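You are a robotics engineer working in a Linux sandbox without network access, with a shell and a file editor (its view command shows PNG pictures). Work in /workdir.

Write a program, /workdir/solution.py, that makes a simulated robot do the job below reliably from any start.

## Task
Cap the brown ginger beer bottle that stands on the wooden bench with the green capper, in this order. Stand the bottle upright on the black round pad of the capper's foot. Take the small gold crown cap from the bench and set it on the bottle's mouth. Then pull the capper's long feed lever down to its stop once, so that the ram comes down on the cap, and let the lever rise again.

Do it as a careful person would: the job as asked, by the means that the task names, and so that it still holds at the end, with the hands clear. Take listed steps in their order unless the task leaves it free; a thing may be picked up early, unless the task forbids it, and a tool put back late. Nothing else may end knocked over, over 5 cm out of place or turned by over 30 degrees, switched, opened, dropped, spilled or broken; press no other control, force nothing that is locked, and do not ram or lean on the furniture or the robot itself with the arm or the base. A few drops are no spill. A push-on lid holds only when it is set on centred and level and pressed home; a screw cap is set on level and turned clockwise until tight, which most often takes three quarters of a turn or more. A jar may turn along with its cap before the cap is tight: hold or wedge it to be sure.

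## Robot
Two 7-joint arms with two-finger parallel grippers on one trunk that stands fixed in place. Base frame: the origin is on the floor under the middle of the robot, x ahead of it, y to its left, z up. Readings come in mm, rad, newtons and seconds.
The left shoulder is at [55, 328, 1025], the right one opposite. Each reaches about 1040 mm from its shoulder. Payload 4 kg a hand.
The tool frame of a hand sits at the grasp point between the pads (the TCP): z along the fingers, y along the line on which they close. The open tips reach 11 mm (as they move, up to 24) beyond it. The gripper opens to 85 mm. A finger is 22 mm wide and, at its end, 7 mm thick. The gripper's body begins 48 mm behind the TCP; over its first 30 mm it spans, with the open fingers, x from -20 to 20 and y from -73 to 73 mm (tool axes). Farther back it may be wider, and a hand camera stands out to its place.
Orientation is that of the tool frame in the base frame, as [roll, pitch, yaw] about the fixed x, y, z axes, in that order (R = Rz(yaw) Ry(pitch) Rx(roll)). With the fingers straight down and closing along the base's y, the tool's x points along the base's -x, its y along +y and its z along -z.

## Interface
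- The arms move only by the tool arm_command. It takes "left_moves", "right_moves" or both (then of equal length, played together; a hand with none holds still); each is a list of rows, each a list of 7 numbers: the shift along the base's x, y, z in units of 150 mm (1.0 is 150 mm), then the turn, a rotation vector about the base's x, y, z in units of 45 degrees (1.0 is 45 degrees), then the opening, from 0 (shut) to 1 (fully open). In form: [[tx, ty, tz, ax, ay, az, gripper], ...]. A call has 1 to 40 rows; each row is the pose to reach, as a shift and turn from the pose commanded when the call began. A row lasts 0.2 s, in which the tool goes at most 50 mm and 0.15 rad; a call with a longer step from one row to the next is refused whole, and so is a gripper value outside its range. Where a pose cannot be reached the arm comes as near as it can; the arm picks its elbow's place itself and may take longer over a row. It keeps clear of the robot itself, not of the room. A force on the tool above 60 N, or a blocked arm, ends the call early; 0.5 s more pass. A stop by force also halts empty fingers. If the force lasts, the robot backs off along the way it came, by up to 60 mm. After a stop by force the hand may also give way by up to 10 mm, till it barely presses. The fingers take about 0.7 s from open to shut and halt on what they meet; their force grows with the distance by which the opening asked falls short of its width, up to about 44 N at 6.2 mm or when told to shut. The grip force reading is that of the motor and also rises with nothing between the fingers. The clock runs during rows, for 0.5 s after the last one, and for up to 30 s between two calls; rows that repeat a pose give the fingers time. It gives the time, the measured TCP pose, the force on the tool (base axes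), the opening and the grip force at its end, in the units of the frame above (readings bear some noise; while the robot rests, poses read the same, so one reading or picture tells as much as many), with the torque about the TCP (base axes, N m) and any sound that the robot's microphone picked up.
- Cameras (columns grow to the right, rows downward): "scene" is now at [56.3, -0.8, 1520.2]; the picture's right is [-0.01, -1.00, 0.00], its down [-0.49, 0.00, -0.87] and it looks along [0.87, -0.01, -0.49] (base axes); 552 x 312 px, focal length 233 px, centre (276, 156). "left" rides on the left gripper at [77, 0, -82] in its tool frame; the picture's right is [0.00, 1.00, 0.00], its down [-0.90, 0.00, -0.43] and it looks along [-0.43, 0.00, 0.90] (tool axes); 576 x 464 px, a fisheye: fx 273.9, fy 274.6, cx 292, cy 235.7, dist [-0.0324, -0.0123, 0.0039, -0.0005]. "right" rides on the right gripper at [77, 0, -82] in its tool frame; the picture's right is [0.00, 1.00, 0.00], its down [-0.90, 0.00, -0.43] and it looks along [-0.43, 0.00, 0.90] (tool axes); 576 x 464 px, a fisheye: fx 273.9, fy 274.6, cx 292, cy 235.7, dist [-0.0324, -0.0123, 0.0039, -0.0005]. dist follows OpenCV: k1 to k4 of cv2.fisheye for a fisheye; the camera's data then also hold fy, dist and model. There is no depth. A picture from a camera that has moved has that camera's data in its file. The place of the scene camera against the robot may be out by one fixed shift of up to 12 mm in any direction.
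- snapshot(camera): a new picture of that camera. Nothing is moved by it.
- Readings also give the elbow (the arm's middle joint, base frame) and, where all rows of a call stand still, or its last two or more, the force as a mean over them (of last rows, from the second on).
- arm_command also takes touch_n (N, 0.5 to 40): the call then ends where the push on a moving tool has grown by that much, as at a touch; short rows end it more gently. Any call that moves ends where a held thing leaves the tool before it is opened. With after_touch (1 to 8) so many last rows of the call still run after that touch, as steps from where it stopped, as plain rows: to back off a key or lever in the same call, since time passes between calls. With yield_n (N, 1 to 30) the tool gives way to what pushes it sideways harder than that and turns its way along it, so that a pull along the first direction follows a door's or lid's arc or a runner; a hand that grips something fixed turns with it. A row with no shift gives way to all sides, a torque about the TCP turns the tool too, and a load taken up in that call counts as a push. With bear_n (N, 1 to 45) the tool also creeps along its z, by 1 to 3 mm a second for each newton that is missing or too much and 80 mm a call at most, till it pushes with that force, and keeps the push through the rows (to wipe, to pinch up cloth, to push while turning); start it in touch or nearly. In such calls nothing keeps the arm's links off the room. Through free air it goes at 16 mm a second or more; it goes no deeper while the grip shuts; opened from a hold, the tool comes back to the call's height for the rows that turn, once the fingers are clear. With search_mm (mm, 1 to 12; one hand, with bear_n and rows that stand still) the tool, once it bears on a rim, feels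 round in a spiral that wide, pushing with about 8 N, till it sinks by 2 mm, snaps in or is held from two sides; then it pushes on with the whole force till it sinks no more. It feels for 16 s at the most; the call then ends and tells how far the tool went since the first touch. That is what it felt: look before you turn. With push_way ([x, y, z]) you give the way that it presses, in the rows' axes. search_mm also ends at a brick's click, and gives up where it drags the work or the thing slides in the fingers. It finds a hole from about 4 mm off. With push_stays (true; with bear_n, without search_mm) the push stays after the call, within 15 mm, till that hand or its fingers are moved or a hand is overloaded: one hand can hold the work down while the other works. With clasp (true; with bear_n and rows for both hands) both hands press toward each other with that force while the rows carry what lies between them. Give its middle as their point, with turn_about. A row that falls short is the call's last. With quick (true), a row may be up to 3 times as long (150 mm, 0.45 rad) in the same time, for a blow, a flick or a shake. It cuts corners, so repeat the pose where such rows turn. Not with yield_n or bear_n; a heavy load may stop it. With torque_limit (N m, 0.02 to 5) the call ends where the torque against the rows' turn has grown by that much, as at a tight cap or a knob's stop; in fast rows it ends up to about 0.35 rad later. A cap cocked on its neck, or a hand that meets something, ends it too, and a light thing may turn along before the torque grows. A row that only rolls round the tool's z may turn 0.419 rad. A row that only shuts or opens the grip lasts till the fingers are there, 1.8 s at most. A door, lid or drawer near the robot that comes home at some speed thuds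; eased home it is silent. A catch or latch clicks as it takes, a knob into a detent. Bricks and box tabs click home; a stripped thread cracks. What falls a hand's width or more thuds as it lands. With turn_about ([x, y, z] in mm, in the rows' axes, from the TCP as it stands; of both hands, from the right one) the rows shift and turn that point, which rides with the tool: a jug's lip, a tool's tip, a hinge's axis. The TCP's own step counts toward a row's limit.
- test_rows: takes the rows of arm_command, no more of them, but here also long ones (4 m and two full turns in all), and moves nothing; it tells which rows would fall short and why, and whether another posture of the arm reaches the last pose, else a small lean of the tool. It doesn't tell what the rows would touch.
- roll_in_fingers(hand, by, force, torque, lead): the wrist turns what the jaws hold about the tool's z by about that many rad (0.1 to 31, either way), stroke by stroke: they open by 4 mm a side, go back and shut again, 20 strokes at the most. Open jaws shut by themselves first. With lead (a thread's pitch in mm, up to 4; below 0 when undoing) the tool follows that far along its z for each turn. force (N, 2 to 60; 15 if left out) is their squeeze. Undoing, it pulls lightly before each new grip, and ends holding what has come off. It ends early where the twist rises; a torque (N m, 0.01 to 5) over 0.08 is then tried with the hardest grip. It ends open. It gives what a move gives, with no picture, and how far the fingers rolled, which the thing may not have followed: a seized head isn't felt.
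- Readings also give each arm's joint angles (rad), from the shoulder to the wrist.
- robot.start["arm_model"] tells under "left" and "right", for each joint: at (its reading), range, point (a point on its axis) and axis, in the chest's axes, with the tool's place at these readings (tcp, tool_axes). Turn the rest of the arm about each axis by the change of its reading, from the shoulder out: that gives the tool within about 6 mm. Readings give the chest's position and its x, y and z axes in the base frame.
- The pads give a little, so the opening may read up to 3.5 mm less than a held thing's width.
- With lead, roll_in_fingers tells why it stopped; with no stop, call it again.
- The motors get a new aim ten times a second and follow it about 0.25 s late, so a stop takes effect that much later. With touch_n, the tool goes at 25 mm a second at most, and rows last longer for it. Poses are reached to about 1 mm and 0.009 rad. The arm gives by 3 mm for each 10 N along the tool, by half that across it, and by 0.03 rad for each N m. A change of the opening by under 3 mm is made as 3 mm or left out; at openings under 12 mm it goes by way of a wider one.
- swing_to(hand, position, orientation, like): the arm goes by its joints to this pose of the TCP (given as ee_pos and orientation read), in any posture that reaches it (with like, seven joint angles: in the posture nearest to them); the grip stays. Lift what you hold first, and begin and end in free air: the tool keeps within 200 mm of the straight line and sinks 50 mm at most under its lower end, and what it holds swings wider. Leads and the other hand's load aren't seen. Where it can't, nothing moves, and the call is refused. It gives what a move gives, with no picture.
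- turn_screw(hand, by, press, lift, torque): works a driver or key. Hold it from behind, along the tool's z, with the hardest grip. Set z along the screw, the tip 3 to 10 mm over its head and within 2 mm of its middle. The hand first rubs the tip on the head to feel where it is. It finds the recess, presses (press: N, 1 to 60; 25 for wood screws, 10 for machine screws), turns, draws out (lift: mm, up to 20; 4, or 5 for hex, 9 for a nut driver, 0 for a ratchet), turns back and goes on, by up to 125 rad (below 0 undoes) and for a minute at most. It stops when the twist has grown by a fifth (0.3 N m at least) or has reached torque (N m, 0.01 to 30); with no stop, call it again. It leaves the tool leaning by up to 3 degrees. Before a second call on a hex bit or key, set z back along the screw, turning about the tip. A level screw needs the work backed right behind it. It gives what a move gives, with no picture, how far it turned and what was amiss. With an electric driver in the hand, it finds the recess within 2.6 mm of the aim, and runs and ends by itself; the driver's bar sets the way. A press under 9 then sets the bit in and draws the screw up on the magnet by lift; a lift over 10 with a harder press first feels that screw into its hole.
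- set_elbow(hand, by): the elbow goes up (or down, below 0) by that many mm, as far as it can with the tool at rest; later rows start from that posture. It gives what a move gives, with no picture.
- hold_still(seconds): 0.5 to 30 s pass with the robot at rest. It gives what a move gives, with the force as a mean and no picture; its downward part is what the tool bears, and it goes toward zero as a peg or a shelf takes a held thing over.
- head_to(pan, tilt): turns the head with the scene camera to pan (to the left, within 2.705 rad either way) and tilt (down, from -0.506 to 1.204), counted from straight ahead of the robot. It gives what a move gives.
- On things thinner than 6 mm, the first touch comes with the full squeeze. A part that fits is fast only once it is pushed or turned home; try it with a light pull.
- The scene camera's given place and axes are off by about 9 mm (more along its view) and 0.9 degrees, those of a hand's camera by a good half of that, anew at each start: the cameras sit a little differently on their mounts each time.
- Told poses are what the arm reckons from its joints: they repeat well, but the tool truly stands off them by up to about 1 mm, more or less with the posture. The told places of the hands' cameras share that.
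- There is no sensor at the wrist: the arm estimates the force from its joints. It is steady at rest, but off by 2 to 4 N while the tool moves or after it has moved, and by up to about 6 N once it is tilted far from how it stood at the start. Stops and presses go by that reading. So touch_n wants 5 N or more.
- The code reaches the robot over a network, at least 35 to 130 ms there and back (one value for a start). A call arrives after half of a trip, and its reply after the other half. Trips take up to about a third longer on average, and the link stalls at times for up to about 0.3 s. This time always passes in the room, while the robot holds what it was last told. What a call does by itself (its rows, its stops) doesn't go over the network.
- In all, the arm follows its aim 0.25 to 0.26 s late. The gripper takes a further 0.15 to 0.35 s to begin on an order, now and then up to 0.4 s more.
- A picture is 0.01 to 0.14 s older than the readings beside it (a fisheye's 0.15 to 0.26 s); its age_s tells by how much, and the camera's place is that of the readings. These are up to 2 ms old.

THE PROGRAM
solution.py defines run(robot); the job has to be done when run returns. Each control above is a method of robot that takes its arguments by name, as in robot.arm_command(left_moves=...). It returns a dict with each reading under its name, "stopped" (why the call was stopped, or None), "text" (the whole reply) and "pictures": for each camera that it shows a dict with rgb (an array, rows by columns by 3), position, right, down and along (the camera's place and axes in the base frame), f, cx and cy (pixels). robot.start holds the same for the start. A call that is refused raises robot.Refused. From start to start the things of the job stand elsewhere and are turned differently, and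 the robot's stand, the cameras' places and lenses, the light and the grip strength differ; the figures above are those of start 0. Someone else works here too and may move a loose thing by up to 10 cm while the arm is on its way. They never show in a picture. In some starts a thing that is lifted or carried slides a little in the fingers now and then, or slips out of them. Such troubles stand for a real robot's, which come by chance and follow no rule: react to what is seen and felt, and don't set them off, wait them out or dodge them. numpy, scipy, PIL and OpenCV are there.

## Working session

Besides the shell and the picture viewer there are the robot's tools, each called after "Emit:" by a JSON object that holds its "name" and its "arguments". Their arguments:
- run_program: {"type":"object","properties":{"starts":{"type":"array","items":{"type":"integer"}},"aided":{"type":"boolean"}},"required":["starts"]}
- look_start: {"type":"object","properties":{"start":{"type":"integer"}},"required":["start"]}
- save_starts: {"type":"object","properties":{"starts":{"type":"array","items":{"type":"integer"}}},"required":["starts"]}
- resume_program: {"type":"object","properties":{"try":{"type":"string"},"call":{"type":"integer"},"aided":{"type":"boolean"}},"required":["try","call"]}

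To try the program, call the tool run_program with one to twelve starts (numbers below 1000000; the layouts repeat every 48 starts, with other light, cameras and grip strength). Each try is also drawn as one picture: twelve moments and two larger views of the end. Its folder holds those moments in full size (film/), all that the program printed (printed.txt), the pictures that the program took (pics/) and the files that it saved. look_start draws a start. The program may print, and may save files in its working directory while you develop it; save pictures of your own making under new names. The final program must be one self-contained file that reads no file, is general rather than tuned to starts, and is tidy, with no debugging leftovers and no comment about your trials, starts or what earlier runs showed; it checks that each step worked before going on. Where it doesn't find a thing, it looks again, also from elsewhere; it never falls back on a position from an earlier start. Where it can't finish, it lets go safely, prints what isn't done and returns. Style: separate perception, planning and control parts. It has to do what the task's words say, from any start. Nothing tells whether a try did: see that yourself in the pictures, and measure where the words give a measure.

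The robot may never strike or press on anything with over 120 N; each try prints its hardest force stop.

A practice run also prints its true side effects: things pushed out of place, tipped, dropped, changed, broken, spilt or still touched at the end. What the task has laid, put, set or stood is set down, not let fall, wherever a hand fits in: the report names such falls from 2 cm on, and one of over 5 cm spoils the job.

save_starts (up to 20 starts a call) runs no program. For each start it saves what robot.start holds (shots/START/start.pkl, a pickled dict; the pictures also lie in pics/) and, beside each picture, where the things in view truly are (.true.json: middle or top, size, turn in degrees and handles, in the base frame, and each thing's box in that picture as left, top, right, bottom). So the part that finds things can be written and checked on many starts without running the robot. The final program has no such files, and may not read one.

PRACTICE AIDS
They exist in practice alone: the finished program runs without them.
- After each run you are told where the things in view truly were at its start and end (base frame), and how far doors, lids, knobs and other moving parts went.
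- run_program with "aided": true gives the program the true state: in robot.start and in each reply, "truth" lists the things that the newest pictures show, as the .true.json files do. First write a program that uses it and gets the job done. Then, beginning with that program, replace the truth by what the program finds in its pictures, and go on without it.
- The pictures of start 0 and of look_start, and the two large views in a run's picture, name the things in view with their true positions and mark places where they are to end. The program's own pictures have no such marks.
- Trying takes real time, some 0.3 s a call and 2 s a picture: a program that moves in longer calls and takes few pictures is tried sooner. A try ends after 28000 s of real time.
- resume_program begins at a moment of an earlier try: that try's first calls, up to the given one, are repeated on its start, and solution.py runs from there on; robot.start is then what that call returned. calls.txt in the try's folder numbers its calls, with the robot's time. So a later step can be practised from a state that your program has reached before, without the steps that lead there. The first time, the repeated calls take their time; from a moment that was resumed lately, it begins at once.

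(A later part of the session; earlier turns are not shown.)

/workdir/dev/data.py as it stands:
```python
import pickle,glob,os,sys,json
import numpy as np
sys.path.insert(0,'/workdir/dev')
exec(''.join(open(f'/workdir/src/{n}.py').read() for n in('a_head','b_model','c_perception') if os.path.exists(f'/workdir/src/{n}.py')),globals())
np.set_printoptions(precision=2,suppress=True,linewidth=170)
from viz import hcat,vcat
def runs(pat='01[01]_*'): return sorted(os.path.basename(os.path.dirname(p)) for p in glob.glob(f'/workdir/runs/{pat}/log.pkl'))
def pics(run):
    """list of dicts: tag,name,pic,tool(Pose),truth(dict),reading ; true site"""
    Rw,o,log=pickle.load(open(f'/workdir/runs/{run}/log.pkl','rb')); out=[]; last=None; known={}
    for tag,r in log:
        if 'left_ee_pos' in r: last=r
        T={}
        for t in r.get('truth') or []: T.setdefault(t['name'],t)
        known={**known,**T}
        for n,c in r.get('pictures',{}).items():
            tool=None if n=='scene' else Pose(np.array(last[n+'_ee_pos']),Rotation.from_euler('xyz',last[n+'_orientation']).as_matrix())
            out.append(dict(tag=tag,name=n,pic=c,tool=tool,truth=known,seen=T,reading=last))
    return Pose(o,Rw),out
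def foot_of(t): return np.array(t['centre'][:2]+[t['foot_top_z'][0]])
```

Emit:
{"name": "run_program", "arguments": {"starts": [1,11,18,21,29,32,33,24], "aided": true}}

```text
start 1: the program ran to its end; ended at 215 s after 75 calls; force stops 0; side effects: ginger bottle tipped; picture: runs/013_start1/film.png
truly, at the start (base frame, mm): ginger beer bottle middle [411.0, -59.0, 1011.0], turned -173.0 degrees; bottle capper foot top [590.0, -330.0, 923.0], turned -90.0 degrees; crown cap middle [562.0, -518.0, 908.0], turned 144.0 degrees; left ginger beer bottle's neck top [411.0, -59.0, 1111.0], turned -173.0 degrees; bottle capper lever middle [594.0, -363.0, 1378.0], turned to -0.0 degrees (shut 0.0, open 85.0); gingham jar cover middle [448.0, 367.0, 906.0], its own corners [[531.0, 445.0, 906.0], [374.0, 450.0, 906.0], [366.0, 293.0, 906.0], [524.0, 288.0, 906.0]], 100% lying open; capper ram middle [590.0, -330.0, 1232.0], slid to -0.0 (shut 0.0, open 50.0); fruit press plate middle [550.0, 80.0, 1250.0], slid to 0.0 (shut 0.0, open 172.0); fruit press crank middle [502.0, 80.0, 1312.0], turned to 0.0 degrees (shut 0.0, open 360.0); ice cream maker lid middle [697.0, 470.0, 1073.0], turned to -0.0 degrees (shut 0.0, open 100.0); gingham jar cover middle [448.0, 607.0, 905.0], its own corners [[524.0, 692.0, 906.0], [367.0, 683.0, 906.0], [373.0, 526.0, 906.0], [531.0, 535.0, 906.0]], 100% lying open; ice cream paddle middle [700.0, 470.0, 1010.0], turned to -0.0 degrees (shut 0.0, open 360.0); can crusher ram middle [550.0, -670.0, 1166.0], slid to -0.0 (shut 0.0, open 115.0); ice cream maker middle [696.0, 470.0, 986.0], turned -90.0 degrees; food tin middle [86.0, -576.0, 895.0], turned 173.0 degrees
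truly, at the end (base frame, mm): ginger beer bottle middle [570.0, -376.0, 952.0], turned 144.0 degrees; bottle capper foot top [590.0, -330.0, 923.0], turned -90.0 degrees; crown cap middle [562.0, -518.0, 908.0], turned 144.0 degrees; left ginger beer bottle's neck top [510.0, -457.0, 952.0], turned 144.0 degrees; bottle capper lever middle [594.0, -363.0, 1378.0], turned to -0.0 degrees (shut 0.0, open 85.0); capper ram middle [590.0, -330.0, 1232.0], slid to -0.0 (shut 0.0, open 50.0); gingham jar cover middle [448.0, 367.0, 906.0], its own corners [[531.0, 445.0, 906.0], [374.0, 450.0, 906.0], [366.0, 293.0, 906.0], [524.0, 288.0, 906.0]], 100% lying open; can crusher ram middle [550.0, -670.0, 1166.0], slid to -0.0 (shut 0.0, open 115.0); fruit press plate middle [550.0, 80.0, 1250.0], slid to 0.0 (shut 0.0, open 172.0); fruit press crank middle [502.0, 80.0, 1312.0], turned to 0.0 degrees (shut 0.0, open 360.0); ice cream maker lid middle [697.0, 470.0, 1073.0], turned to -0.0 degrees (shut 0.0, open 100.0); gingham jar cover middle [448.0, 607.0, 905.0], its own corners [[524.0, 692.0, 906.0], [367.0, 683.0, 906.0], [373.0, 526.0, 906.0], [531.0, 535.0, 906.0]], 100% lying open; ice cream paddle middle [700.0, 470.0, 1010.0], turned to -0.0 degrees (shut 0.0, open 360.0); ice cream maker middle [696.0, 470.0, 986.0], turned -90.0 degrees; strawberry middle [768.0, -158.0, 924.0], turned -90.0 degrees; strawberry middle [745.0, -130.0, 925.0], turned -178.0 degrees
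truly, parts that move: bottle capper lever turns from 0 (shut) to 85 (open) degrees: -0 at the start, -0 to -0 on the way, -0 at the end; capper ram slides from 0 (shut) to 50 (open) mm: -0 at the start, -0 to -0 on the way, -0 at the end; fruit press plate slides from 0 (shut) to 172 (open) mm: 0 at the start, 0 to 0 on the way, 0 at the end; fruit press crank turns from 0 (shut) to 360 (open) degrees: 0 at the start, 0 to 0 on the way, 0 at the end; ice cream maker lid turns from 0 (shut) to 100 (open) degrees: -0 at the start, -0 to -0 on the way, -0 at the end; ice cream paddle turns from 0 (shut) to 360 (open) degrees: -0 at the start, -0 to -0 on the way, -0 at the end; can crusher ram slides from 0 (shut) to 115 (open) mm: -0 at the start, -0 to -0 on the way, -0 at the end; can crusher lever turns from 0 (shut) to 85 (open) degrees: -0 at the start, -0 to -0 on the way, -0 at the end
Sr62 Br32 [21]w59.2 SLID bottle [-23.5  -0.2  22.6] tilt 41 MOVED[36] bottle [ -21.  -13. 1006.] -> [-20. -46. 952.] tilt 90 hand 131 
[36] Could not stand the bottle on the pad yet: it does not stand in the middle of the pad 
 
[39] Could not stand the bottle on the pad yet: no hand can get at the bottle 
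 
[42] Could not stand the bottle on the pad yet: no hand can get at the bottle 
 
[45] Could not stand the bottle on the pad yet: no hand can get at the bottle 
 
[48] Could not stand the bottle on the pad yet: no hand can get at the bottle 
 
[51] Could not stand the bottle on the pad yet: no hand can get at the bottle 
 
[54] Could not stand the bottle on the pad yet: no hand can get at the bottle 
 
[57] Could not stand the bottle on the pad yet: no hand can get at the bottle 
 
[60] Could not stand the bottle on the pad yet: no hand can get at the bottle 
 
[63] Could not stand the bottle on the pad yet: no hand can get at the bottle 
 
[66] Could not stand the bottle on the pad yet: no hand can get at the bottle 
 
[69] Could not stand the bottle on the pad yet: no hand can get at the bottle 
 
[72] Could not stand the bottle on the pad yet: no hand can get at the bottle 
 
[75] Could not stand the bottle on the pad yet: no hand can get at the bottle 
 
[75] Not done: stand the bottle on the pad; set the cap on the bottle; pull the lever; let the lever rise. 
 t=73.3

start 11: the program ran to its end; ended at 299 s after 132 calls; force stops 0; side effects: none; picture: runs/013_start11/film.png
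truly, at the start (base frame, mm): ginger beer bottle middle [462.0, -515.0, 1011.0], turned 55.0 degrees; bottle capper foot top [290.0, -686.0, 923.0], turned -135.0 degrees; crown cap middle [8.0, -742.0, 908.0], turned -71.0 degrees; left ginger beer bottle's neck top [462.0, -515.0, 1111.0], turned 55.0 degrees; bottle capper lever middle [270.0, -712.0, 1378.0], turned to -0.0 degrees (shut 0.0, open 85.0); fruit press plate middle [552.0, -368.0, 1250.0], slid to 0.0 (shut 0.0, open 172.0); fruit press crank middle [517.0, -334.0, 1312.0], turned to 0.0 degrees (shut 0.0, open 360.0); strawberry middle [541.0, -654.0, 925.0], turned 137.0 degrees; berry bowl middle [559.0, -672.0, 926.0], turned 135.0 degrees; strawberry middle [538.0, -690.0, 924.0], turned -135.0 degrees
truly, at the end (base frame, mm): ginger beer bottle middle [288.0, -688.0, 1029.0], turned 30.0 degrees; bottle capper foot top [290.0, -686.0, 923.0], turned -135.0 degrees; left ginger beer bottle's neck top [288.0, -688.0, 1129.0], turned 30.0 degrees; bottle capper lever middle [270.0, -712.0, 1378.0], turned to -0.0 degrees (shut 0.0, open 85.0); pickle jar middle [460.0, -788.0, 1549.0], turned -174.0 degrees; capper ram middle [290.0, -686.0, 1232.0], slid to 0.0 (shut 0.0, open 50.0); pickle jar middle [388.0, -859.0, 1549.0], turned -95.0 degrees; pickle jar middle [313.0, -929.0, 1549.0], turned -111.0 degrees; fruit press crank middle [517.0, -334.0, 1312.0], turned to 0.0 degrees (shut 0.0, open 360.0); fruit press plate middle [552.0, -368.0, 1250.0], slid to 0.0 (shut 0.0, open 172.0); can crusher lever middle [1.0, -924.0, 1346.0], turned to -0.0 degrees (shut 0.0, open 85.0)
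truly, parts that move: bottle capper lever turns from 0 (shut) to 85 (open) degrees: -0 at the start, -0 to 54.9 on the way, -0 at the end; fruit press plate slides from 0 (shut) to 172 (open) mm: 0 at the start, 0 to 0 on the way, 0 at the end; fruit press crank turns from 0 (shut) to 360 (open) degrees: 0 at the start, 0 to 0 on the way, 0 at the end; capper ram slides from 0 (shut) to 50 (open) mm: -0 at the start, -0 to 32.3 on the way, 0 at the end; malt jar clip turns from 0 (shut) to 80 (open) degrees: -0 at the start, -0 to -0 on the way, -0 at the end; yeast jar clip turns from 0 (shut) to 80 (open) degrees: -0 at the start, -0 to -0 on the way, -0 at the end; pectin jar clip turns from 0 (shut) to 80 (open) degrees: -0 at the start, -0 to -0 on the way, -0 at the end; hops jar clip turns from 0 (shut) to 80 (open) degrees: -0 at the start, -0 to -0 on the way, -0 at the end
Sr51 Br32 [26]w59.3 [41]stood [ 0.5 -0.5] [ 0.  -1.4] Cr16 Dr42 MOVED[56] cap [-160. -239.  908.] -> [-205. -208.  908.] tilt 0 hand 51 Dr42 Cr20 Cr20 [69]w32.4 
[88] Could not set the cap on the bottle yet: it did not sink onto the mouth 
 Cr20 Cr20 [95]w32.0 [110]capped (array([  0.,  -2., 104.]), 0) Lr52! Lr52 [129]pulled [-75. -20. 180.] a54.6 12@50.5 10@52.0 13@52.7 11@54.4 17@54.6 26@54.8 33@54.9 t=299.0

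start 18: the program ran to its end; ended at 216 s after 104 calls; force stops 0; side effects: none; picture: runs/013_start18/film.png
truly, at the start (base frame, mm): ginger beer bottle middle [542.0, 110.0, 1011.0], turned -166.0 degrees; bottle capper foot top [721.0, 255.0, 923.0], turned -45.0 degrees; crown cap middle [665.0, 106.0, 908.0], turned 102.0 degrees; left ginger beer bottle's neck top [542.0, 110.0, 1111.0], turned -166.0 degrees; bottle capper lever middle [747.0, 234.0, 1378.0], turned to -0.0 degrees (shut 0.0, open 85.0); jam jar middle [469.0, -344.0, 1209.0], turned -159.0 degrees; jam jar middle [398.0, -421.0, 1209.0], turned -143.0 degrees; jam jar middle [541.0, -274.0, 1209.0], turned -179.0 degrees; fruit press plate middle [403.0, 516.0, 1250.0], slid to 0.0 (shut 0.0, open 172.0); fruit press crank middle [369.0, 482.0, 1312.0], turned to 0.0 degrees (shut 0.0, open 360.0); jam jar middle [321.0, -492.0, 1209.0], turned -179.0 degrees; jam jar middle [467.0, -494.0, 1209.0], turned -113.0 degrees; food tin middle [466.0, -347.0, 895.0], turned -180.0 degrees; jam jar middle [609.0, -351.0, 1209.0], turned -85.0 degrees; food tin middle [399.0, -419.0, 895.0], turned 180.0 degrees; food tin middle [539.0, -276.0, 895.0], turned -142.0 degrees
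truly, at the end (base frame, mm): ginger beer bottle middle [721.0, 254.0, 1029.0], turned 179.0 degrees; bottle capper foot top [721.0, 255.0, 923.0], turned -45.0 degrees; left ginger beer bottle's neck top [721.0, 254.0, 1129.0], turned 179.0 degrees; bottle capper lever middle [747.0, 234.0, 1378.0], turned to -0.0 degrees (shut 0.0, open 85.0); pickle jar middle [823.0, 425.0, 1549.0], turned -84.0 degrees; hops jar clip middle [712.0, 480.0, 1591.0], turned to -0.0 degrees (shut 0.0, open 80.0); pickle jar middle [894.0, 353.0, 1549.0], turned -5.0 degrees; capper ram middle [721.0, 255.0, 1232.0], slid to 0.0 (shut 0.0, open 50.0); storage jar middle [750.0, 515.0, 1562.0], turned -47.0 degrees; hops jar lid middle [750.0, 515.0, 1634.0], turned to -0.0 degrees (shut 0.0, open 125.0); pickle jar middle [965.0, 278.0, 1549.0], turned -21.0 degrees; yeast jar clip middle [620.0, 575.0, 1591.0], turned to -0.0 degrees (shut 0.0, open 80.0); storage jar middle [660.0, 608.0, 1562.0], turned -50.0 degrees; yeast jar lid middle [660.0, 608.0, 1634.0], turned to -0.0 degrees (shut 0.0, open 125.0); fruit press plate middle [403.0, 516.0, 1250.0], slid to 0.0 (shut 0.0, open 172.0); malt jar clip middle [533.0, 664.0, 1591.0], turned to -0.0 degrees (shut 0.0, open 80.0)
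truly, parts that move: bottle capper lever turns from 0 (shut) to 85 (open) degrees: -0 at the start, -0 to 54.9 on the way, -0 at the end; fruit press plate slides from 0 (shut) to 172 (open) mm: 0 at the start, 0 to 0 on the way, 0 at the end; fruit press crank turns from 0 (shut) to 360 (open) degrees: 0 at the start, 0 to 0 on the way, 0 at the end; capper ram slides from 0 (shut) to 50 (open) mm: -0 at the start, -0 to 32.3 on the way, 0 at the end; hops jar clip turns from 0 (shut) to 80 (open) degrees: -0 at the start, -0 to -0 on the way, -0 at the end; rye jar clip turns from 0 (shut) to 80 (open) degrees: -0 at the start, -0 to -0 on the way, -0 at the end; can crusher ram slides from 0 (shut) to 115 (open) mm: -0 at the start, -0 to -0 on the way, -0 at the end; can crusher lever turns from 0 (shut) to 85 (open) degrees: -0 at the start, -0 to -0 on the way, -0 at the end
Sr20 Br45 [19]w58.9 [34]stood [-0.4  0.1] [-0.7 -0.7] Cr27 Dr38 Cr27 Cr27 Dr38 Cr27 MOVED[65] cap [-144.  -66.  908.] -> [-112. -127.  908.] tilt 0 hand 106 [67]w33.9 [82]capped (array([ -1.,   0., 104.]), 0) Ll50a [101]pulled [-90. -20. 180.] a54.8 7@50.2 6@51.7 11@52.7 5@54.4 15@54.6 26@54.8 36@54.9 t=215.9

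start 21: the program ran to its end; ended at 270 s after 116 calls; force stops 0; side effects: none; picture: runs/013_start21/film.png
truly, at the start (base frame, mm): ginger beer bottle middle [581.0, -146.0, 1011.0], turned 83.0 degrees; bottle capper foot top [590.0, -330.0, 923.0], turned -90.0 degrees; crown cap middle [438.0, -302.0, 908.0], turned 153.0 degrees; left ginger beer bottle's neck top [581.0, -146.0, 1111.0], turned 83.0 degrees; bottle capper lever middle [594.0, -363.0, 1378.0], turned to -0.0 degrees (shut 0.0, open 85.0); gingham jar cover middle [448.0, 367.0, 906.0], its own corners [[531.0, 445.0, 906.0], [374.0, 450.0, 906.0], [366.0, 293.0, 906.0], [524.0, 288.0, 906.0]], 100% lying open; capper ram middle [590.0, -330.0, 1232.0], slid to -0.0 (shut 0.0, open 50.0); fruit press plate middle [550.0, 80.0, 1250.0], slid to 0.0 (shut 0.0, open 172.0); fruit press crank middle [502.0, 80.0, 1312.0], turned to 0.0 degrees (shut 0.0, open 360.0); ice cream maker lid middle [697.0, 470.0, 1073.0], turned to -0.0 degrees (shut 0.0, open 100.0); gingham jar cover middle [448.0, 607.0, 905.0], its own corners [[524.0, 692.0, 906.0], [367.0, 683.0, 906.0], [373.0, 526.0, 906.0], [531.0, 535.0, 906.0]], 100% lying open; ice cream paddle middle [700.0, 470.0, 1010.0], turned to -0.0 degrees (shut 0.0, open 360.0); can crusher ram middle [550.0, -670.0, 1166.0], slid to -0.0 (shut 0.0, open 115.0); ice cream maker middle [696.0, 470.0, 986.0], turned -90.0 degrees; food tin middle [86.0, -576.0, 895.0], turned 173.0 degrees
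truly, at the end (base frame, mm): ginger beer bottle middle [591.0, -329.0, 1029.0], turned 64.0 degrees; bottle capper foot top [590.0, -330.0, 923.0], turned -90.0 degrees; crown cap middle [-89250.0, -19250.0, -99997.0], turned 160.0 degrees; left ginger beer bottle's neck top [591.0, -329.0, 1129.0], turned 64.0 degrees; bottle capper lever middle [594.0, -363.0, 1378.0], turned to -0.0 degrees (shut 0.0, open 85.0); capper ram middle [590.0, -330.0, 1232.0], slid to 0.0 (shut 0.0, open 50.0); jam jar middle [88.0, -576.0, 1209.0], turned 136.0 degrees; jam jar middle [-12.0, -575.0, 1209.0], turned 156.0 degrees; pickle jar middle [782.0, -383.0, 1549.0], turned -50.0 degrees; jam jar middle [82.0, -679.0, 1209.0], turned -130.0 degrees; can crusher lever middle [554.0, -703.0, 1346.0], turned to -0.0 degrees (shut 0.0, open 85.0); fruit press crank middle [502.0, 80.0, 1312.0], turned to 0.0 degrees (shut 0.0, open 360.0); can crusher ram middle [550.0, -670.0, 1166.0], slid to -0.0 (shut 0.0, open 115.0); fruit press plate middle [550.0, 80.0, 1250.0], slid to 0.0 (shut 0.0, open 172.0)
truly, parts that move: bottle capper lever turns from 0 (shut) to 85 (open) degrees: -0 at the start, -0 to 54.6 on the way, -0 at the end; capper ram slides from 0 (shut) to 50 (open) mm: -0 at the start, -0 to 32.1 on the way, 0 at the end; fruit press plate slides from 0 (shut) to 172 (open) mm: 0 at the start, 0 to 0 on the way, 0 at the end; fruit press crank turns from 0 (shut) to 360 (open) degrees: 0 at the start, 0 to 0 on the way, 0 at the end; ice cream maker lid turns from 0 (shut) to 100 (open) degrees: -0 at the start, -0 to -0 on the way, -0 at the end; ice cream paddle turns from 0 (shut) to 360 (open) degrees: -0 at the start, -0 to -0 on the way, -0 at the end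; can crusher ram slides from 0 (shut) to 115 (open) mm: -0 at the start, -0 to -0 on the way, -0 at the end; hops jar clip turns from 0 (shut) to 80 (open) degrees: -0 at the start, -0 to -0 on the way, -0 at the end
Sr55 Br32 Br32 Br32 [27]w58.9 SLID bottle [-3.7 -0.4  1.2] tilt 1 [42]stood [ 0.1 -0.3] [1. 1.] Cr23 Dr31 Cr23 MOVED[59] cap [-152.   28.  908.] -> [-156.   33.  908.] tilt 0 hand 150 Sl50a Cl23 [81]w33.4 [96]capped (array([  2.,   0., 104.]), 0) Ll52 [113]pulled [-30.   0. 180.] a55.0 8@47.1 8@50.0 9@51.5 12@52.6 13@53.2 16@54.5 23@54.6 t=270.1

start 29: the program ran to its end; ended at 184 s after 92 calls; force stops 0; side effects: none; picture: runs/013_start29/film.png
truly, at the start (base frame, mm): ginger beer bottle middle [494.0, 320.0, 1011.0], turned -113.0 degrees; bottle capper foot top [651.0, 255.0, 923.0], turned -45.0 degrees; crown cap middle [716.0, 225.0, 908.0], turned 79.0 degrees; left ginger beer bottle's neck top [494.0, 320.0, 1111.0], turned -113.0 degrees; bottle capper lever middle [676.0, 234.0, 1378.0], turned to -0.0 degrees (shut 0.0, open 85.0); jam jar middle [399.0, -344.0, 1209.0], turned -159.0 degrees; jam jar middle [470.0, -274.0, 1209.0], turned -179.0 degrees; jam jar middle [327.0, -421.0, 1209.0], turned -143.0 degrees; jam jar middle [469.0, -424.0, 1209.0], turned -118.0 degrees; jam jar middle [538.0, -351.0, 1209.0], turned -85.0 degrees; fruit press plate middle [332.0, 516.0, 1250.0], slid to 0.0 (shut 0.0, open 172.0); fruit press crank middle [298.0, 482.0, 1312.0], turned to 0.0 degrees (shut 0.0, open 360.0); jam jar middle [396.0, -494.0, 1209.0], turned -113.0 degrees; capper ram middle [651.0, 255.0, 1232.0], slid to -0.0 (shut 0.0, open 50.0); strawberry middle [619.0, 506.0, 925.0],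 turned -133.0 degrees; berry bowl middle [636.0, 523.0, 926.0], turned -135.0 degrees
truly, at the end (base frame, mm): ginger beer bottle middle [649.0, 254.0, 1029.0], turned -158.0 degrees; bottle capper foot top [651.0, 255.0, 923.0], turned -45.0 degrees; crown cap middle [-49497.0, -76650.0, -99996.0], turned 58.0 degrees; left ginger beer bottle's neck top [649.0, 254.0, 1129.0], turned -158.0 degrees; bottle capper lever middle [676.0, 234.0, 1378.0], turned to -0.0 degrees (shut 0.0, open 85.0); capper ram middle [651.0, 255.0, 1232.0], slid to 0.0 (shut 0.0, open 50.0); jam jar middle [470.0, -274.0, 1209.0], turned -179.0 degrees; fruit press crank middle [298.0, 482.0, 1312.0], turned to 0.0 degrees (shut 0.0, open 360.0); jam jar middle [399.0, -344.0, 1209.0], turned -159.0 degrees; food tin middle [468.0, -276.0, 895.0], turned -142.0 degrees; fruit press plate middle [332.0, 516.0, 1250.0], slid to 0.0 (shut 0.0, open 172.0); can crusher ram middle [863.0, -14.0, 1166.0], slid to -0.0 (shut 0.0, open 115.0); can crusher lever middle [888.0, -34.0, 1346.0], turned to -0.0 degrees (shut 0.0, open 85.0)
truly, parts that move: bottle capper lever turns from 0 (shut) to 85 (open) degrees: -0 at the start, -0 to 54.9 on the way, -0 at the end; fruit press plate slides from 0 (shut) to 172 (open) mm: 0 at the start, 0 to 0 on the way, 0 at the end; fruit press crank turns from 0 (shut) to 360 (open) degrees: 0 at the start, 0 to 0 on the way, 0 at the end; capper ram slides from 0 (shut) to 50 (open) mm: -0 at the start, -0 to 32.3 on the way, 0 at the end; can crusher ram slides from 0 (shut) to 115 (open) mm: -0 at the start, -0 to -0 on the way, -0 at the end; can crusher lever turns from 0 (shut) to 85 (open) degrees: -0 at the start, -0 to -0 on the way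, -0 at the end
Sr55 Br30 [15]w59.1 [30]stood [-0.4 -0.1] [-2.1  0.7] Dr26 Dr24 Cr26 MOVED[49] cap [ 25. -67. 908.] -> [ -28. -122.  908.] tilt 0 hand 138 Cr26 [53]w33.9 [68]capped (array([  1.,   1., 104.]), 0) Ll50a [89]pulled [-90. -20. 180.] a55.0 7@50.4 7@51.9 13@52.7 10@54.4 18@54.6 25@54.8 31@54.9 t=184.2

start 32: the program ran to its end; ended at 205 s after 89 calls; force stops 0; side effects: none; picture: runs/013_start32/film.png
truly, at the start (base frame, mm): ginger beer bottle middle [444.0, 129.0, 1011.0], turned 91.0 degrees; bottle capper foot top [651.0, 255.0, 923.0], turned -45.0 degrees; crown cap middle [518.0, 231.0, 908.0], turned -141.0 degrees; left ginger beer bottle's neck top [444.0, 129.0, 1111.0], turned 91.0 degrees; bottle capper lever middle [676.0, 234.0, 1378.0], turned to -0.0 degrees (shut 0.0, open 85.0); jam jar middle [399.0, -344.0, 1209.0], turned -159.0 degrees; jam jar middle [470.0, -274.0, 1209.0], turned -179.0 degrees; jam jar middle [327.0, -421.0, 1209.0], turned -143.0 degrees; jam jar middle [469.0, -424.0, 1209.0], turned -118.0 degrees; jam jar middle [538.0, -351.0, 1209.0], turned -85.0 degrees; fruit press plate middle [332.0, 516.0, 1250.0], slid to 0.0 (shut 0.0, open 172.0); jam jar middle [396.0, -494.0, 1209.0], turned -113.0 degrees; storage jar middle [471.0, -297.0, 1550.0], turned -139.0 degrees; capper ram middle [651.0, 255.0, 1232.0], slid to -0.0 (shut 0.0, open 50.0); strawberry middle [619.0, 506.0, 925.0], turned -133.0 degrees; strawberry middle [616.0, 537.0, 923.0], turned 137.0 degrees
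truly, at the end (base frame, mm): ginger beer bottle middle [651.0, 258.0, 1029.0], turned 86.0 degrees; bottle capper foot top [651.0, 255.0, 923.0], turned -45.0 degrees; crown cap middle [-49497.0, -76650.0, -99996.0], turned -112.0 degrees; left ginger beer bottle's neck top [651.0, 258.0, 1129.0], turned 86.0 degrees; bottle capper lever middle [676.0, 234.0, 1378.0], turned to -0.0 degrees (shut 0.0, open 85.0); pickle jar middle [753.0, 425.0, 1549.0], turned -84.0 degrees; hops jar clip middle [641.0, 480.0, 1591.0], turned to -0.0 degrees (shut 0.0, open 80.0); pickle jar middle [823.0, 353.0, 1549.0], turned -5.0 degrees; capper ram middle [651.0, 255.0, 1232.0], slid to 0.0 (shut 0.0, open 50.0); storage jar middle [680.0, 515.0, 1562.0], turned -47.0 degrees; hops jar lid middle [680.0, 515.0, 1634.0], turned to -0.0 degrees (shut 0.0, open 125.0); fruit press crank middle [298.0, 482.0, 1312.0], turned to 0.0 degrees (shut 0.0, open 360.0); fruit press plate middle [332.0, 516.0, 1250.0], slid to 0.0 (shut 0.0, open 172.0); can crusher lever middle [888.0, -34.0, 1346.0], turned to -0.0 degrees (shut 0.0, open 85.0)
truly, parts that move: bottle capper lever turns from 0 (shut) to 85 (open) degrees: -0 at the start, -0 to 54.9 on the way, -0 at the end; fruit press plate slides from 0 (shut) to 172 (open) mm: 0 at the start, 0 to 0 on the way, 0 at the end; capper ram slides from 0 (shut) to 50 (open) mm: -0 at the start, -0 to 32.3 on the way, 0 at the end; can crusher ram slides from 0 (shut) to 115 (open) mm: -0 at the start, -0 to -0 on the way, -0 at the end; fruit press crank turns from 0 (shut) to 360 (open) degrees: 0 at the start, 0 to 0 on the way, 0 at the end; can crusher lever turns from 0 (shut) to 85 (open) degrees: -0 at the start, -0 to -0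 on the way, -0 at the end; hops jar clip turns from 0 (shut) to 80 (open) degrees: -0 at the start, -0 to -0 on the way, -0 at the end; hops jar lid turns from 0 (shut) to 125 (open) degrees: -0 at the start, -0 to -0 on the way, -0 at the end
Sr32 Br46 [18]w59.3 [33]stood [1.4 0.3] [2.1 2.1] Dr6 Cr23a [50]w34.1 [65]capped (array([  2.,  -1., 104.]), 0) Ll50a [86]pulled [-90. -20. 180.] a54.2 5@51.9 10@52.7 9@54.5 14@54.6 23@54.7 29@54.8 34@54.9 t=204.8

start 33: the program ran to its end; ended at 188 s after 87 calls; force stops 0; side effects: none; picture: runs/013_start33/film.png
truly, at the start (base frame, mm): ginger beer bottle middle [602.0, 379.0, 1011.0], turned -145.0 degrees; bottle capper foot top [721.0, 325.0, 923.0], turned -45.0 degrees; crown cap middle [889.0, 127.0, 908.0], turned -23.0 degrees; left ginger beer bottle's neck top [602.0, 379.0, 1111.0], turned -145.0 degrees; bottle capper lever middle [747.0, 305.0, 1378.0], turned to -0.0 degrees (shut 0.0, open 85.0); jam jar middle [398.0, -350.0, 1209.0], turned -143.0 degrees; jam jar middle [469.0, -274.0, 1209.0], turned -159.0 degrees; jam jar middle [321.0, -421.0, 1209.0], turned -179.0 degrees; jam jar middle [541.0, -204.0, 1209.0], turned -179.0 degrees; jam jar middle [467.0, -423.0, 1209.0], turned -113.0 degrees; jam jar middle [539.0, -353.0, 1209.0], turned -118.0 degrees; jam jar middle [395.0, -495.0, 1209.0], turned -131.0 degrees; jam jar middle [609.0, -280.0, 1209.0], turned -85.0 degrees; fruit press plate middle [403.0, 587.0, 1250.0], slid to 0.0 (shut 0.0, open 172.0); fruit press crank middle [369.0, 553.0, 1312.0], turned to 0.0 degrees (shut 0.0, open 360.0); capper ram middle [721.0, 325.0, 1232.0], slid to -0.0 (shut 0.0, open 50.0)
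truly, at the end (base frame, mm): ginger beer bottle middle [721.0, 325.0, 1029.0], turned -145.0 degrees; bottle capper foot top [721.0, 325.0, 923.0], turned -45.0 degrees; crown cap middle [-49427.0, -76580.0, -99996.0], turned 15.0 degrees; left ginger beer bottle's neck top [721.0, 325.0, 1129.0], turned -145.0 degrees; bottle capper lever middle [747.0, 305.0, 1378.0], turned to -0.0 degrees (shut 0.0, open 85.0); jam jar middle [398.0, -350.0, 1209.0], turned -143.0 degrees; jam jar middle [469.0, -274.0, 1209.0], turned -159.0 degrees; jam jar middle [321.0, -421.0, 1209.0], turned -179.0 degrees; jam jar middle [541.0, -204.0, 1209.0], turned -179.0 degrees; jam jar middle [467.0, -423.0, 1209.0], turned -113.0 degrees; jam jar middle [539.0, -353.0, 1209.0], turned -118.0 degrees; pickle jar middle [823.0, 496.0, 1549.0], turned -84.0 degrees; capper ram middle [721.0, 325.0, 1232.0], slid to 0.0 (shut 0.0, open 50.0); jam jar middle [395.0, -495.0, 1209.0], turned -131.0 degrees; jam jar middle [609.0, -280.0, 1209.0], turned -85.0 degrees; pickle jar middle [894.0, 424.0, 1549.0], turned -5.0 degrees
truly, parts that move: bottle capper lever turns from 0 (shut) to 85 (open) degrees: -0 at the start, -0 to 54.9 on the way, -0 at the end; fruit press plate slides from 0 (shut) to 172 (open) mm: 0 at the start, 0 to 0 on the way, 0 at the end; fruit press crank turns from 0 (shut) to 360 (open) degrees: 0 at the start, 0 to 0 on the way, 0 at the end; capper ram slides from 0 (shut) to 50 (open) mm: -0 at the start, -0 to 32.3 on the way, 0 at the end; can crusher ram slides from 0 (shut) to 115 (open) mm: -0 at the start, -0 to -0 on the way, -0 at the end; can crusher lever turns from 0 (shut) to 85 (open) degrees: -0 at the start, -0 to -0 on the way, -0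 at the end
Sl60 Bl34! Bl45 [17]w58.8 [32]stood [0.  0.2] [0. 0.] Dl23 Cl27 MOVED[48] cap [ -21. -259.  908.] -> [ -25. -137.  908.] tilt 0 hand 173 Cl27 [52]w32.0 [67]capped (array([  1.,   1., 104.]), 0) Ll41 [84]pulled [-75. -20. 180.] a55.0 7@51.7 10@52.6 8@54.4 12@54.6 17@54.7 22@54.8 28@54.9 t=187.9

start 24: the program ran to its end; ended at 186 s after 79 calls; force stops 0; side effects: none; picture: runs/013_start24/film.png
truly, at the start (base frame, mm): ginger beer bottle middle [454.0, 419.0, 1011.0], turned -53.0 degrees; bottle capper foot top [651.0, 255.0, 923.0], turned -45.0 degrees; crown cap middle [771.0, 112.0, 908.0], turned 65.0 degrees; left ginger beer bottle's neck top [454.0, 419.0, 1111.0], turned -53.0 degrees; bottle capper lever middle [676.0, 234.0, 1378.0], turned to -0.0 degrees (shut 0.0, open 85.0); jam jar middle [399.0, -344.0, 1209.0], turned -159.0 degrees; jam jar middle [470.0, -274.0, 1209.0], turned -179.0 degrees; jam jar middle [327.0, -421.0, 1209.0], turned -143.0 degrees; jam jar middle [469.0, -424.0, 1209.0], turned -118.0 degrees; jam jar middle [538.0, -351.0, 1209.0], turned -85.0 degrees; fruit press plate middle [332.0, 516.0, 1250.0], slid to 0.0 (shut 0.0, open 172.0); fruit press crank middle [298.0, 482.0, 1312.0], turned to 0.0 degrees (shut 0.0, open 360.0); jam jar middle [396.0, -494.0, 1209.0], turned -113.0 degrees; storage jar middle [471.0, -297.0, 1550.0], turned -139.0 degrees; capper ram middle [651.0, 255.0, 1232.0], slid to -0.0 (shut 0.0, open 50.0); strawberry middle [619.0, 506.0, 925.0], turned -133.0 degrees
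truly, at the end (base frame, mm): ginger beer bottle middle [650.0, 255.0, 1029.0], turned -113.0 degrees; bottle capper foot top [651.0, 255.0, 923.0], turned -45.0 degrees; crown cap middle [-49497.0, -76650.0, -99996.0], turned 76.0 degrees; left ginger beer bottle's neck top [650.0, 255.0, 1129.0], turned -113.0 degrees; bottle capper lever middle [676.0, 234.0, 1378.0], turned to -0.0 degrees (shut 0.0, open 85.0); capper ram middle [651.0, 255.0, 1232.0], slid to 0.0 (shut 0.0, open 50.0); food tin middle [468.0, -276.0, 895.0], turned -142.0 degrees; jam jar middle [470.0, -274.0, 1209.0], turned -179.0 degrees; fruit press crank middle [298.0, 482.0, 1312.0], turned to 0.0 degrees (shut 0.0, open 360.0); fruit press plate middle [332.0, 516.0, 1250.0], slid to 0.0 (shut 0.0, open 172.0); food tin middle [396.0, -347.0, 895.0], turned -180.0 degrees; can crusher lever middle [888.0, -34.0, 1346.0], turned to -0.0 degrees (shut 0.0, open 85.0)
truly, parts that move: bottle capper lever turns from 0 (shut) to 85 (open) degrees: -0 at the start, -0 to 54.8 on the way, -0 at the end; fruit press plate slides from 0 (shut) to 172 (open) mm: 0 at the start, 0 to 0 on the way, 0 at the end; fruit press crank turns from 0 (shut) to 360 (open) degrees: 0 at the start, 0 to 0 on the way, 0 at the end; capper ram slides from 0 (shut) to 50 (open) mm: -0 at the start, -0 to 32.2 on the way, 0 at the end; can crusher ram slides from 0 (shut) to 115 (open) mm: -0 at the start, -0 to -0 on the way, -0 at the end; hops jar clip turns from 0 (shut) to 80 (open) degrees: -0 at the start, -0 to -0 on the way, -0 at the end; hops jar lid turns from 0 (shut) to 125 (open) degrees: -0 at the start, -0 to -0 on the way, -0 at the end; yeast jar clip turns from 0 (shut) to 80 (open) degrees: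 -0 at the start, -0 to -0 on the way, -0 at the end
Sr53 Br14a [17]w59.1 [32]stood [0.2 0.2] [-0.7  0.7] Cr27 Cr27 [47]w32.1 [62]capped (array([  1.,   0., 104.]), 0) Ll52a [76]pulled [-75. -20. 180.] a54.6 5@51.4 6@52.6 7@54.3 12@54.5 15@54.7 21@54.7 26@54.8 t=185.7
```

```bash
cd /workdir/dev; python lg.py 013_start1 14 38; ls ../runs/013_start1/pics | head -40
```

```text
14 arm_command:follow<arrive         r t36.6 p[-189.9  290.  1441.9] F[0. 2. 2.] w85.1 n12
15 arm_command:follow<arrive         r t39.7 p[-399.1  167.  1465.8] F[-0.  3.  2.] w85.1 n12
16 arm_command:follow<arrive         r t42.7 p[-261.4  200.4 1416. ] F[0. 2. 2.] w85.1 n12
17 arm_command:follow<arrive         r t45.7 p[-200.9  179.2 1243.1] F[1. 1. 2.] w85.1 n12
18 arm_command:follow<arrive         r t47.3 p[-209.7  161.6 1191.5] F[1. 1. 1.] w85.1 n5
19 snapshot:come_to<fetch             tle[-179.  271. 1011.]t0 cap[ -28. -188.  908.]t0
20 arm_command:come_to<fetch         r t51.2 p[-196.9  203.9  999.3] F[1. 0. 3.] w85.1 n15
21 snapshot:come_to<fetch             tle[-179.  271. 1011.]t0 cap[ -28. -188.  908.]t0
22 arm_command:take<take             r t53.5 p[-181.2  268.2  991.3] F[0. 0. 3.] w85.1 n8
23 arm_command:take<take             r t55.4 p[-180.7  268.   991.8] F[1. 0. 2.] w59.2 n1
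24 arm_command:carry<stand_bottle    r t57.0 p[-180.3  267.6 1022.4] F[ 1.  1. -4.] w59.2 n5
25 snapshot:carry<stand_bottle        tle[-179.  271. 1042.]t0 in[19.  0. -6.] cap[ -28. -188.  908.]t0
26 arm_command:carry<stand_bottle    r t62.5 p[ -66.1  -44.8 1032. ] F[-1.  5. 14.] w60.8 n24
27 snapshot:carry<stand_bottle        tle[ -55.  -37. 1021.]t41 in[-4.  0. 17.] cap[ -28. -188.  908.]t0
28 arm_command:carry<stand_bottle    r t65.2 p[  -6.5   -8.4 1031.8] F[-4. -1. 18.] w60.5 n10
29 snapshot:carry<stand_bottle        tle[   5.   -1. 1021.]t39 in[-3.  0. 17.] cap[ -28. -188.  908.]t0
30 arm_command:lower<stand_bottle    r t66.5 p[  -6.4   -6.7 1030.5] F[-1. -2. 25.] w60.5 n3
31 arm_command:lower<stand_bottle    r t67.8 p[  -6.3   -8.4 1029.3] F[ 0.  1. -4.] w60.5 n11 STOP  the force on the tool changed b
32 arm_command:stand_bottle<stand_botr t69.0 p[  -5.9   -7.6 1030.1] F[-0.  1.  1.] w84.8 n1
33 arm_command:stand_bottle<stand_botr t70.8 p[ -57.   -38.5 1017.1] F[-0.  1.  1.] w84.8 n6
34 snapshot:stand_bottle<stand_bottle tle[ -21.  -13. 1006.]t54 in[10. -0. 44.] cap[ -28. -188.  908.]t0
35 arm_command:stand_bottle<stand_botr t73.3 p[ -72.2  -50.7 1120.3] F[2. 2. 1.] w84.8 n9
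36 snapshot:stand_bottle<stand_bottle tle[-20. -46. 952.]t90 cap[ -28. -188.  908.]t0
37 snapshot:seek<come_to              tle[-20. -46. 952.]t90 cap[ -28. -188.  908.]t0
38 snapshot:seek<come_to              tle[-20. -46. 952.]t90 cap[ -28. -188.  908.]t0
000_left.json
000_left.png
000_right.json
000_right.png
000_scene.json
000_scene.png
011_right.json
011_right.png
013_right.json
013_right.png
016_right.json
016_right.png
026_right.json
026_right.png
029_right.json
029_right.png
034_right.json
034_right.png
037_right.json
037_right.png
039_right.json
039_right.png
045_right.json
045_right.png
048_right.json
048_right.png
049_scene.json
049_scene.png
050_left.json
050_left.png
051_right.json
051_right.png
052_scene.json
052_scene.png
053_left.json
053_left.png
054_right.json
054_right.png
055_scene.json
055_scene.png
```

```bash
cd /workdir/dev; python lg.py 013_start11 42 92;  cat sheet.py data.py
```

```text
42 snapshot:set_cap<set_cap           tle[   0.   -1. 1029.]t0 cap[-160. -239.  908.]t0
43 arm_command:arrive<arrive         r t113.1 p[ -72.6  -51.4 1119.4] F[2. 2. 2.] w44.5 n1
44 arm_command:follow<arrive         r t116.2 p[  21.9 -163.8 1136.4] F[3. 1. 1.] w44.5 n12
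45 arm_command:follow<arrive         r t119.3 p[  66. -174. 1283.] F[4. 3. 2.] w44.5 n12
46 arm_command:follow<arrive         r t122.4 p[ -45.2 -129.2 1392.5] F[5. 4. 2.] w44.5 n12
47 arm_command:follow<arrive         r t125.5 p[  22.3 -198.  1209.5] F[4. 3. 1.] w44.5 n12
48 arm_command:follow<arrive         r t128.5 p[ -26.1 -226.9 1055.7] F[1. 4. 1.] w44.5 n12
49 arm_command:follow<arrive         r t131.6 p[-131.  -217.1 1000. ] F[1. 4. 0.] w44.5 n12
50 arm_command:follow<arrive         r t133.2 p[-160.  -207.4  997.1] F[1. 4. 0.] w44.5 n5
51 snapshot:come_to<fetch             tle[   0.   -1. 1029.]t0 cap[-160. -239.  908.]t0
52 arm_command:follow<arrive         r t138.2 p[-114.1 -191.7 1050.6] F[2. 4. 1.] w44.5 n12
53 arm_command:follow<arrive         r t141.2 p[-157.9 -201.7 1007.5] F[ 1.  2. -0.] w44.5 n12
54 snapshot:come_to<fetch             tle[   0.   -1. 1029.]t0 cap[-160. -239.  908.]t0
55 arm_command:come_to<fetch         r t143.3 p[-157.8 -231.   957.9] F[-0.  3. -0.] w44.5 n6
56 snapshot:come_to<fetch             tle[   0.   -1. 1029.]t0 cap[-205. -208.  908.]t0
57 arm_command:come_to<fetch         r t145.3 p[-157.8 -201.6 1007.9] F[ 1.  3. -1.] w44.5 n6
58 arm_command:follow<arrive         r t148.2 p[-157.8 -201.7 1007.8] F[ 1.  3. -1.] w44.5 n3
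59 snapshot:come_to<fetch             tle[   0.   -1. 1029.]t0 cap[-205. -208.  908.]t0
60 snapshot:seek<come_to              tle[   0.   -1. 1029.]t0 cap[-205. -208.  908.]t0
61 snapshot:seek<come_to              tle[   0.   -1. 1029.]t0 cap[-205. -208.  908.]t0
62 snapshot:seek<come_to              tle[   0.   -1. 1029.]t0 cap[-205. -208.  908.]t0
63 arm_command:follow<arrive         r t154.7 p[-211.7 -262.1 1130. ] F[1. 3. 0.] w44.5 n22
64 arm_command:follow<arrive         r t157.0 p[-205.6 -177.   996.9] F[1. 3. 0.] w44.5 n8
65 snapshot:come_to<fetch             tle[   0.   -1. 1029.]t0 cap[-205. -208.  908.]t0
66 arm_command:follow<arrive         r t158.8 p[-190.8 -166.6  996.9] F[ 0.  3. -0.] w44.5 n3
67 snapshot:come_to<fetch             tle[   0.   -1. 1029.]t0 cap[-205. -208.  908.]t0
68 arm_command:come_to<fetch         r t161.1 p[-200.7 -196.6  938.6] F[0. 4. 1.] w44.5 n7
69 snapshot:come_to<fetch             tle[   0.   -1. 1029.]t0 cap[-205. -208.  908.]t0 in[-21.   1.  25.]
70 arm_command:take<take             r t162.6 p[-199.9 -195.5  934.6] F[ 0.  3. -0.] w44.5 n3
71 arm_command:take<take             r t164.7 p[-200.2 -195.5  924.5] F[1. 3. 2.] w44.5 n8 STOP  the force on the tool changed b
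72 arm_command:take<take             r t166.0 p[-200.  -195.4  925.7] F[0. 3. 2.] w44.5 n3
73 arm_command:take<take             r t167.7 p[-200.  -195.4  925.8] F[0. 3. 2.] w32.4 n1
74 arm_command:carry<set_cap         r t169.3 p[-200.5 -195.7  958.5] F[-0.  4. -0.] w32.4 n5
75 snapshot:carry<set_cap             tle[   0.   -1. 1029.]t0 cap[-206. -212.  942.]t2 in[-6.  2. 23.]
76 arm_command:carry<set_cap         r t176.3 p[ -58.    69.4 1091.4] F[3. 5. 2.] w32.4 n31
77 snapshot:carry<set_cap             tle[   0.   -1. 1029.]t0 cap[ -45.   52. 1080.]t16 in[-6.  1. 23.]
78 arm_command:carry<set_cap         r t178.5 p[ -44.3   53.7 1153.4] F[3. 5. 3.] w32.4 n7
79 snapshot:carry<set_cap             tle[   0.   -1. 1029.]t0 cap[ -32.   36. 1142.]t16 in[-6.  2. 24.]
80 arm_command:set_cap<set_cap       r t182.9 p[  -7.7    9.4 1151.7] F[1. 4. 1.] w32.4 n18
81 arm_command:set_cap<set_cap       r t184.1 p[  -8.4   10.1 1150.7] F[2. 4. 0.] w32.4 n6 STOP  the force on the tool changed b
82 arm_command:set_cap<set_cap       r t186.7 p[ -10.7   12.  1150. ] F[2. 5. 1.] w32.4 n10
83 arm_command:carrying<set_cap      r t195.3 p[-170.   -87.3  967.9] F[-1.  4.  1.] w32.0 n40
84 arm_command:carrying<set_cap      r t198.6 p[-198.7 -192.6  957.8] F[-1.  3.  0.] w32.0 n13
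85 arm_command:lower<carrying        r t200.2 p[-199.1 -192.5  936.3] F[0. 3. 1.] w32.0 n5
86 arm_command:lower<carrying        r t202.5 p[-198.8 -192.6  925.7] F[-0.  4.  1.] w32.0 n11 STOP  the force on the tool changed b
87 arm_command:carrying<set_cap      r t203.7 p[-198.8 -192.6  925.7] F[-0.  4.  0.] w43.7 n1
88 arm_command:carrying<set_cap      r t206.3 p[-192.5 -166.9  997. ] F[-0.  2. -0.] w43.7 n10
89 snapshot:set_cap<set_cap           tle[   0.   -3. 1029.]t0 cap[-204. -209.  908.]t0
90 arm_command:follow<arrive         r t208.2 p[-205.3 -178.3  996.6] F[-1.  5.  1.] w43.7 n4
91 snapshot:come_to<fetch             cap[-204. -209.  908.]t0
92 arm_command:follow<arrive         r t210.0 p[-191.1 -167.6  997. ] F[ 0.  4. -1.] w43.7 n3
import sys; sys.path.insert(0,'/workdir/dev')
from viz import *
run=sys.argv[1]; tags=sys.argv[2].split(','); sc=float(sys.argv[3]) if len(sys.argv)>3 else 0.75
C=[c for c in load(run) if c['tag'] in tags]
ims=[]
for c in C:
    im=cv2.resize(np.ascontiguousarray(c['rgb'][:,:,::-1]),None,fx=sc,fy=sc,interpolation=cv2.INTER_AREA); cv2.putText(im,c['tag'],(4,14),0,0.5,(0,255,255),1); ims.append(im)
n=int(1320/(576*sc))
cv2.imwrite('/workdir/pics/sheet.png',vcat([hcat(ims[i:i+n]) for i in range(0,len(ims),n)]))
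import pickle,glob,os,sys,json
import numpy as np
sys.path.insert(0,'/workdir/dev')
exec(''.join(open(f'/workdir/src/{n}.py').read() for n in('a_head','b_model','c_perception') if os.path.exists(f'/workdir/src/{n}.py')),globals())
np.set_printoptions(precision=2,suppress=True,linewidth=170)
from viz import hcat,vcat
def runs(pat='01[01]_*'): return sorted(os.path.basename(os.path.dirname(p)) for p in glob.glob(f'/workdir/runs/{pat}/log.pkl'))
def pics(run):
    """list of dicts: tag,name,pic,tool(Pose),truth(dict),reading ; true site"""
    Rw,o,log=pickle.load(open(f'/workdir/runs/{run}/log.pkl','rb')); out=[]; last=None; known={}
    for tag,r in log:
        if 'left_ee_pos' in r: last=r
        T={}
        for t in r.get('truth') or []: T.setdefault(t['name'],t)
        known={**known,**T}
        for n,c in r.get('pictures',{}).items():
            tool=None if n=='scene' else Pose(np.array(last[n+'_ee_pos']),Rotation.from_euler('xyz',last[n+'_orientation']).as_matrix())
            out.append(dict(tag=tag,name=n,pic=c,tool=tool,truth=known,seen=T,reading=last))
    return Pose(o,Rw),out
def foot_of(t): return np.array(t['centre'][:2]+[t['foot_top_z'][0]])
```

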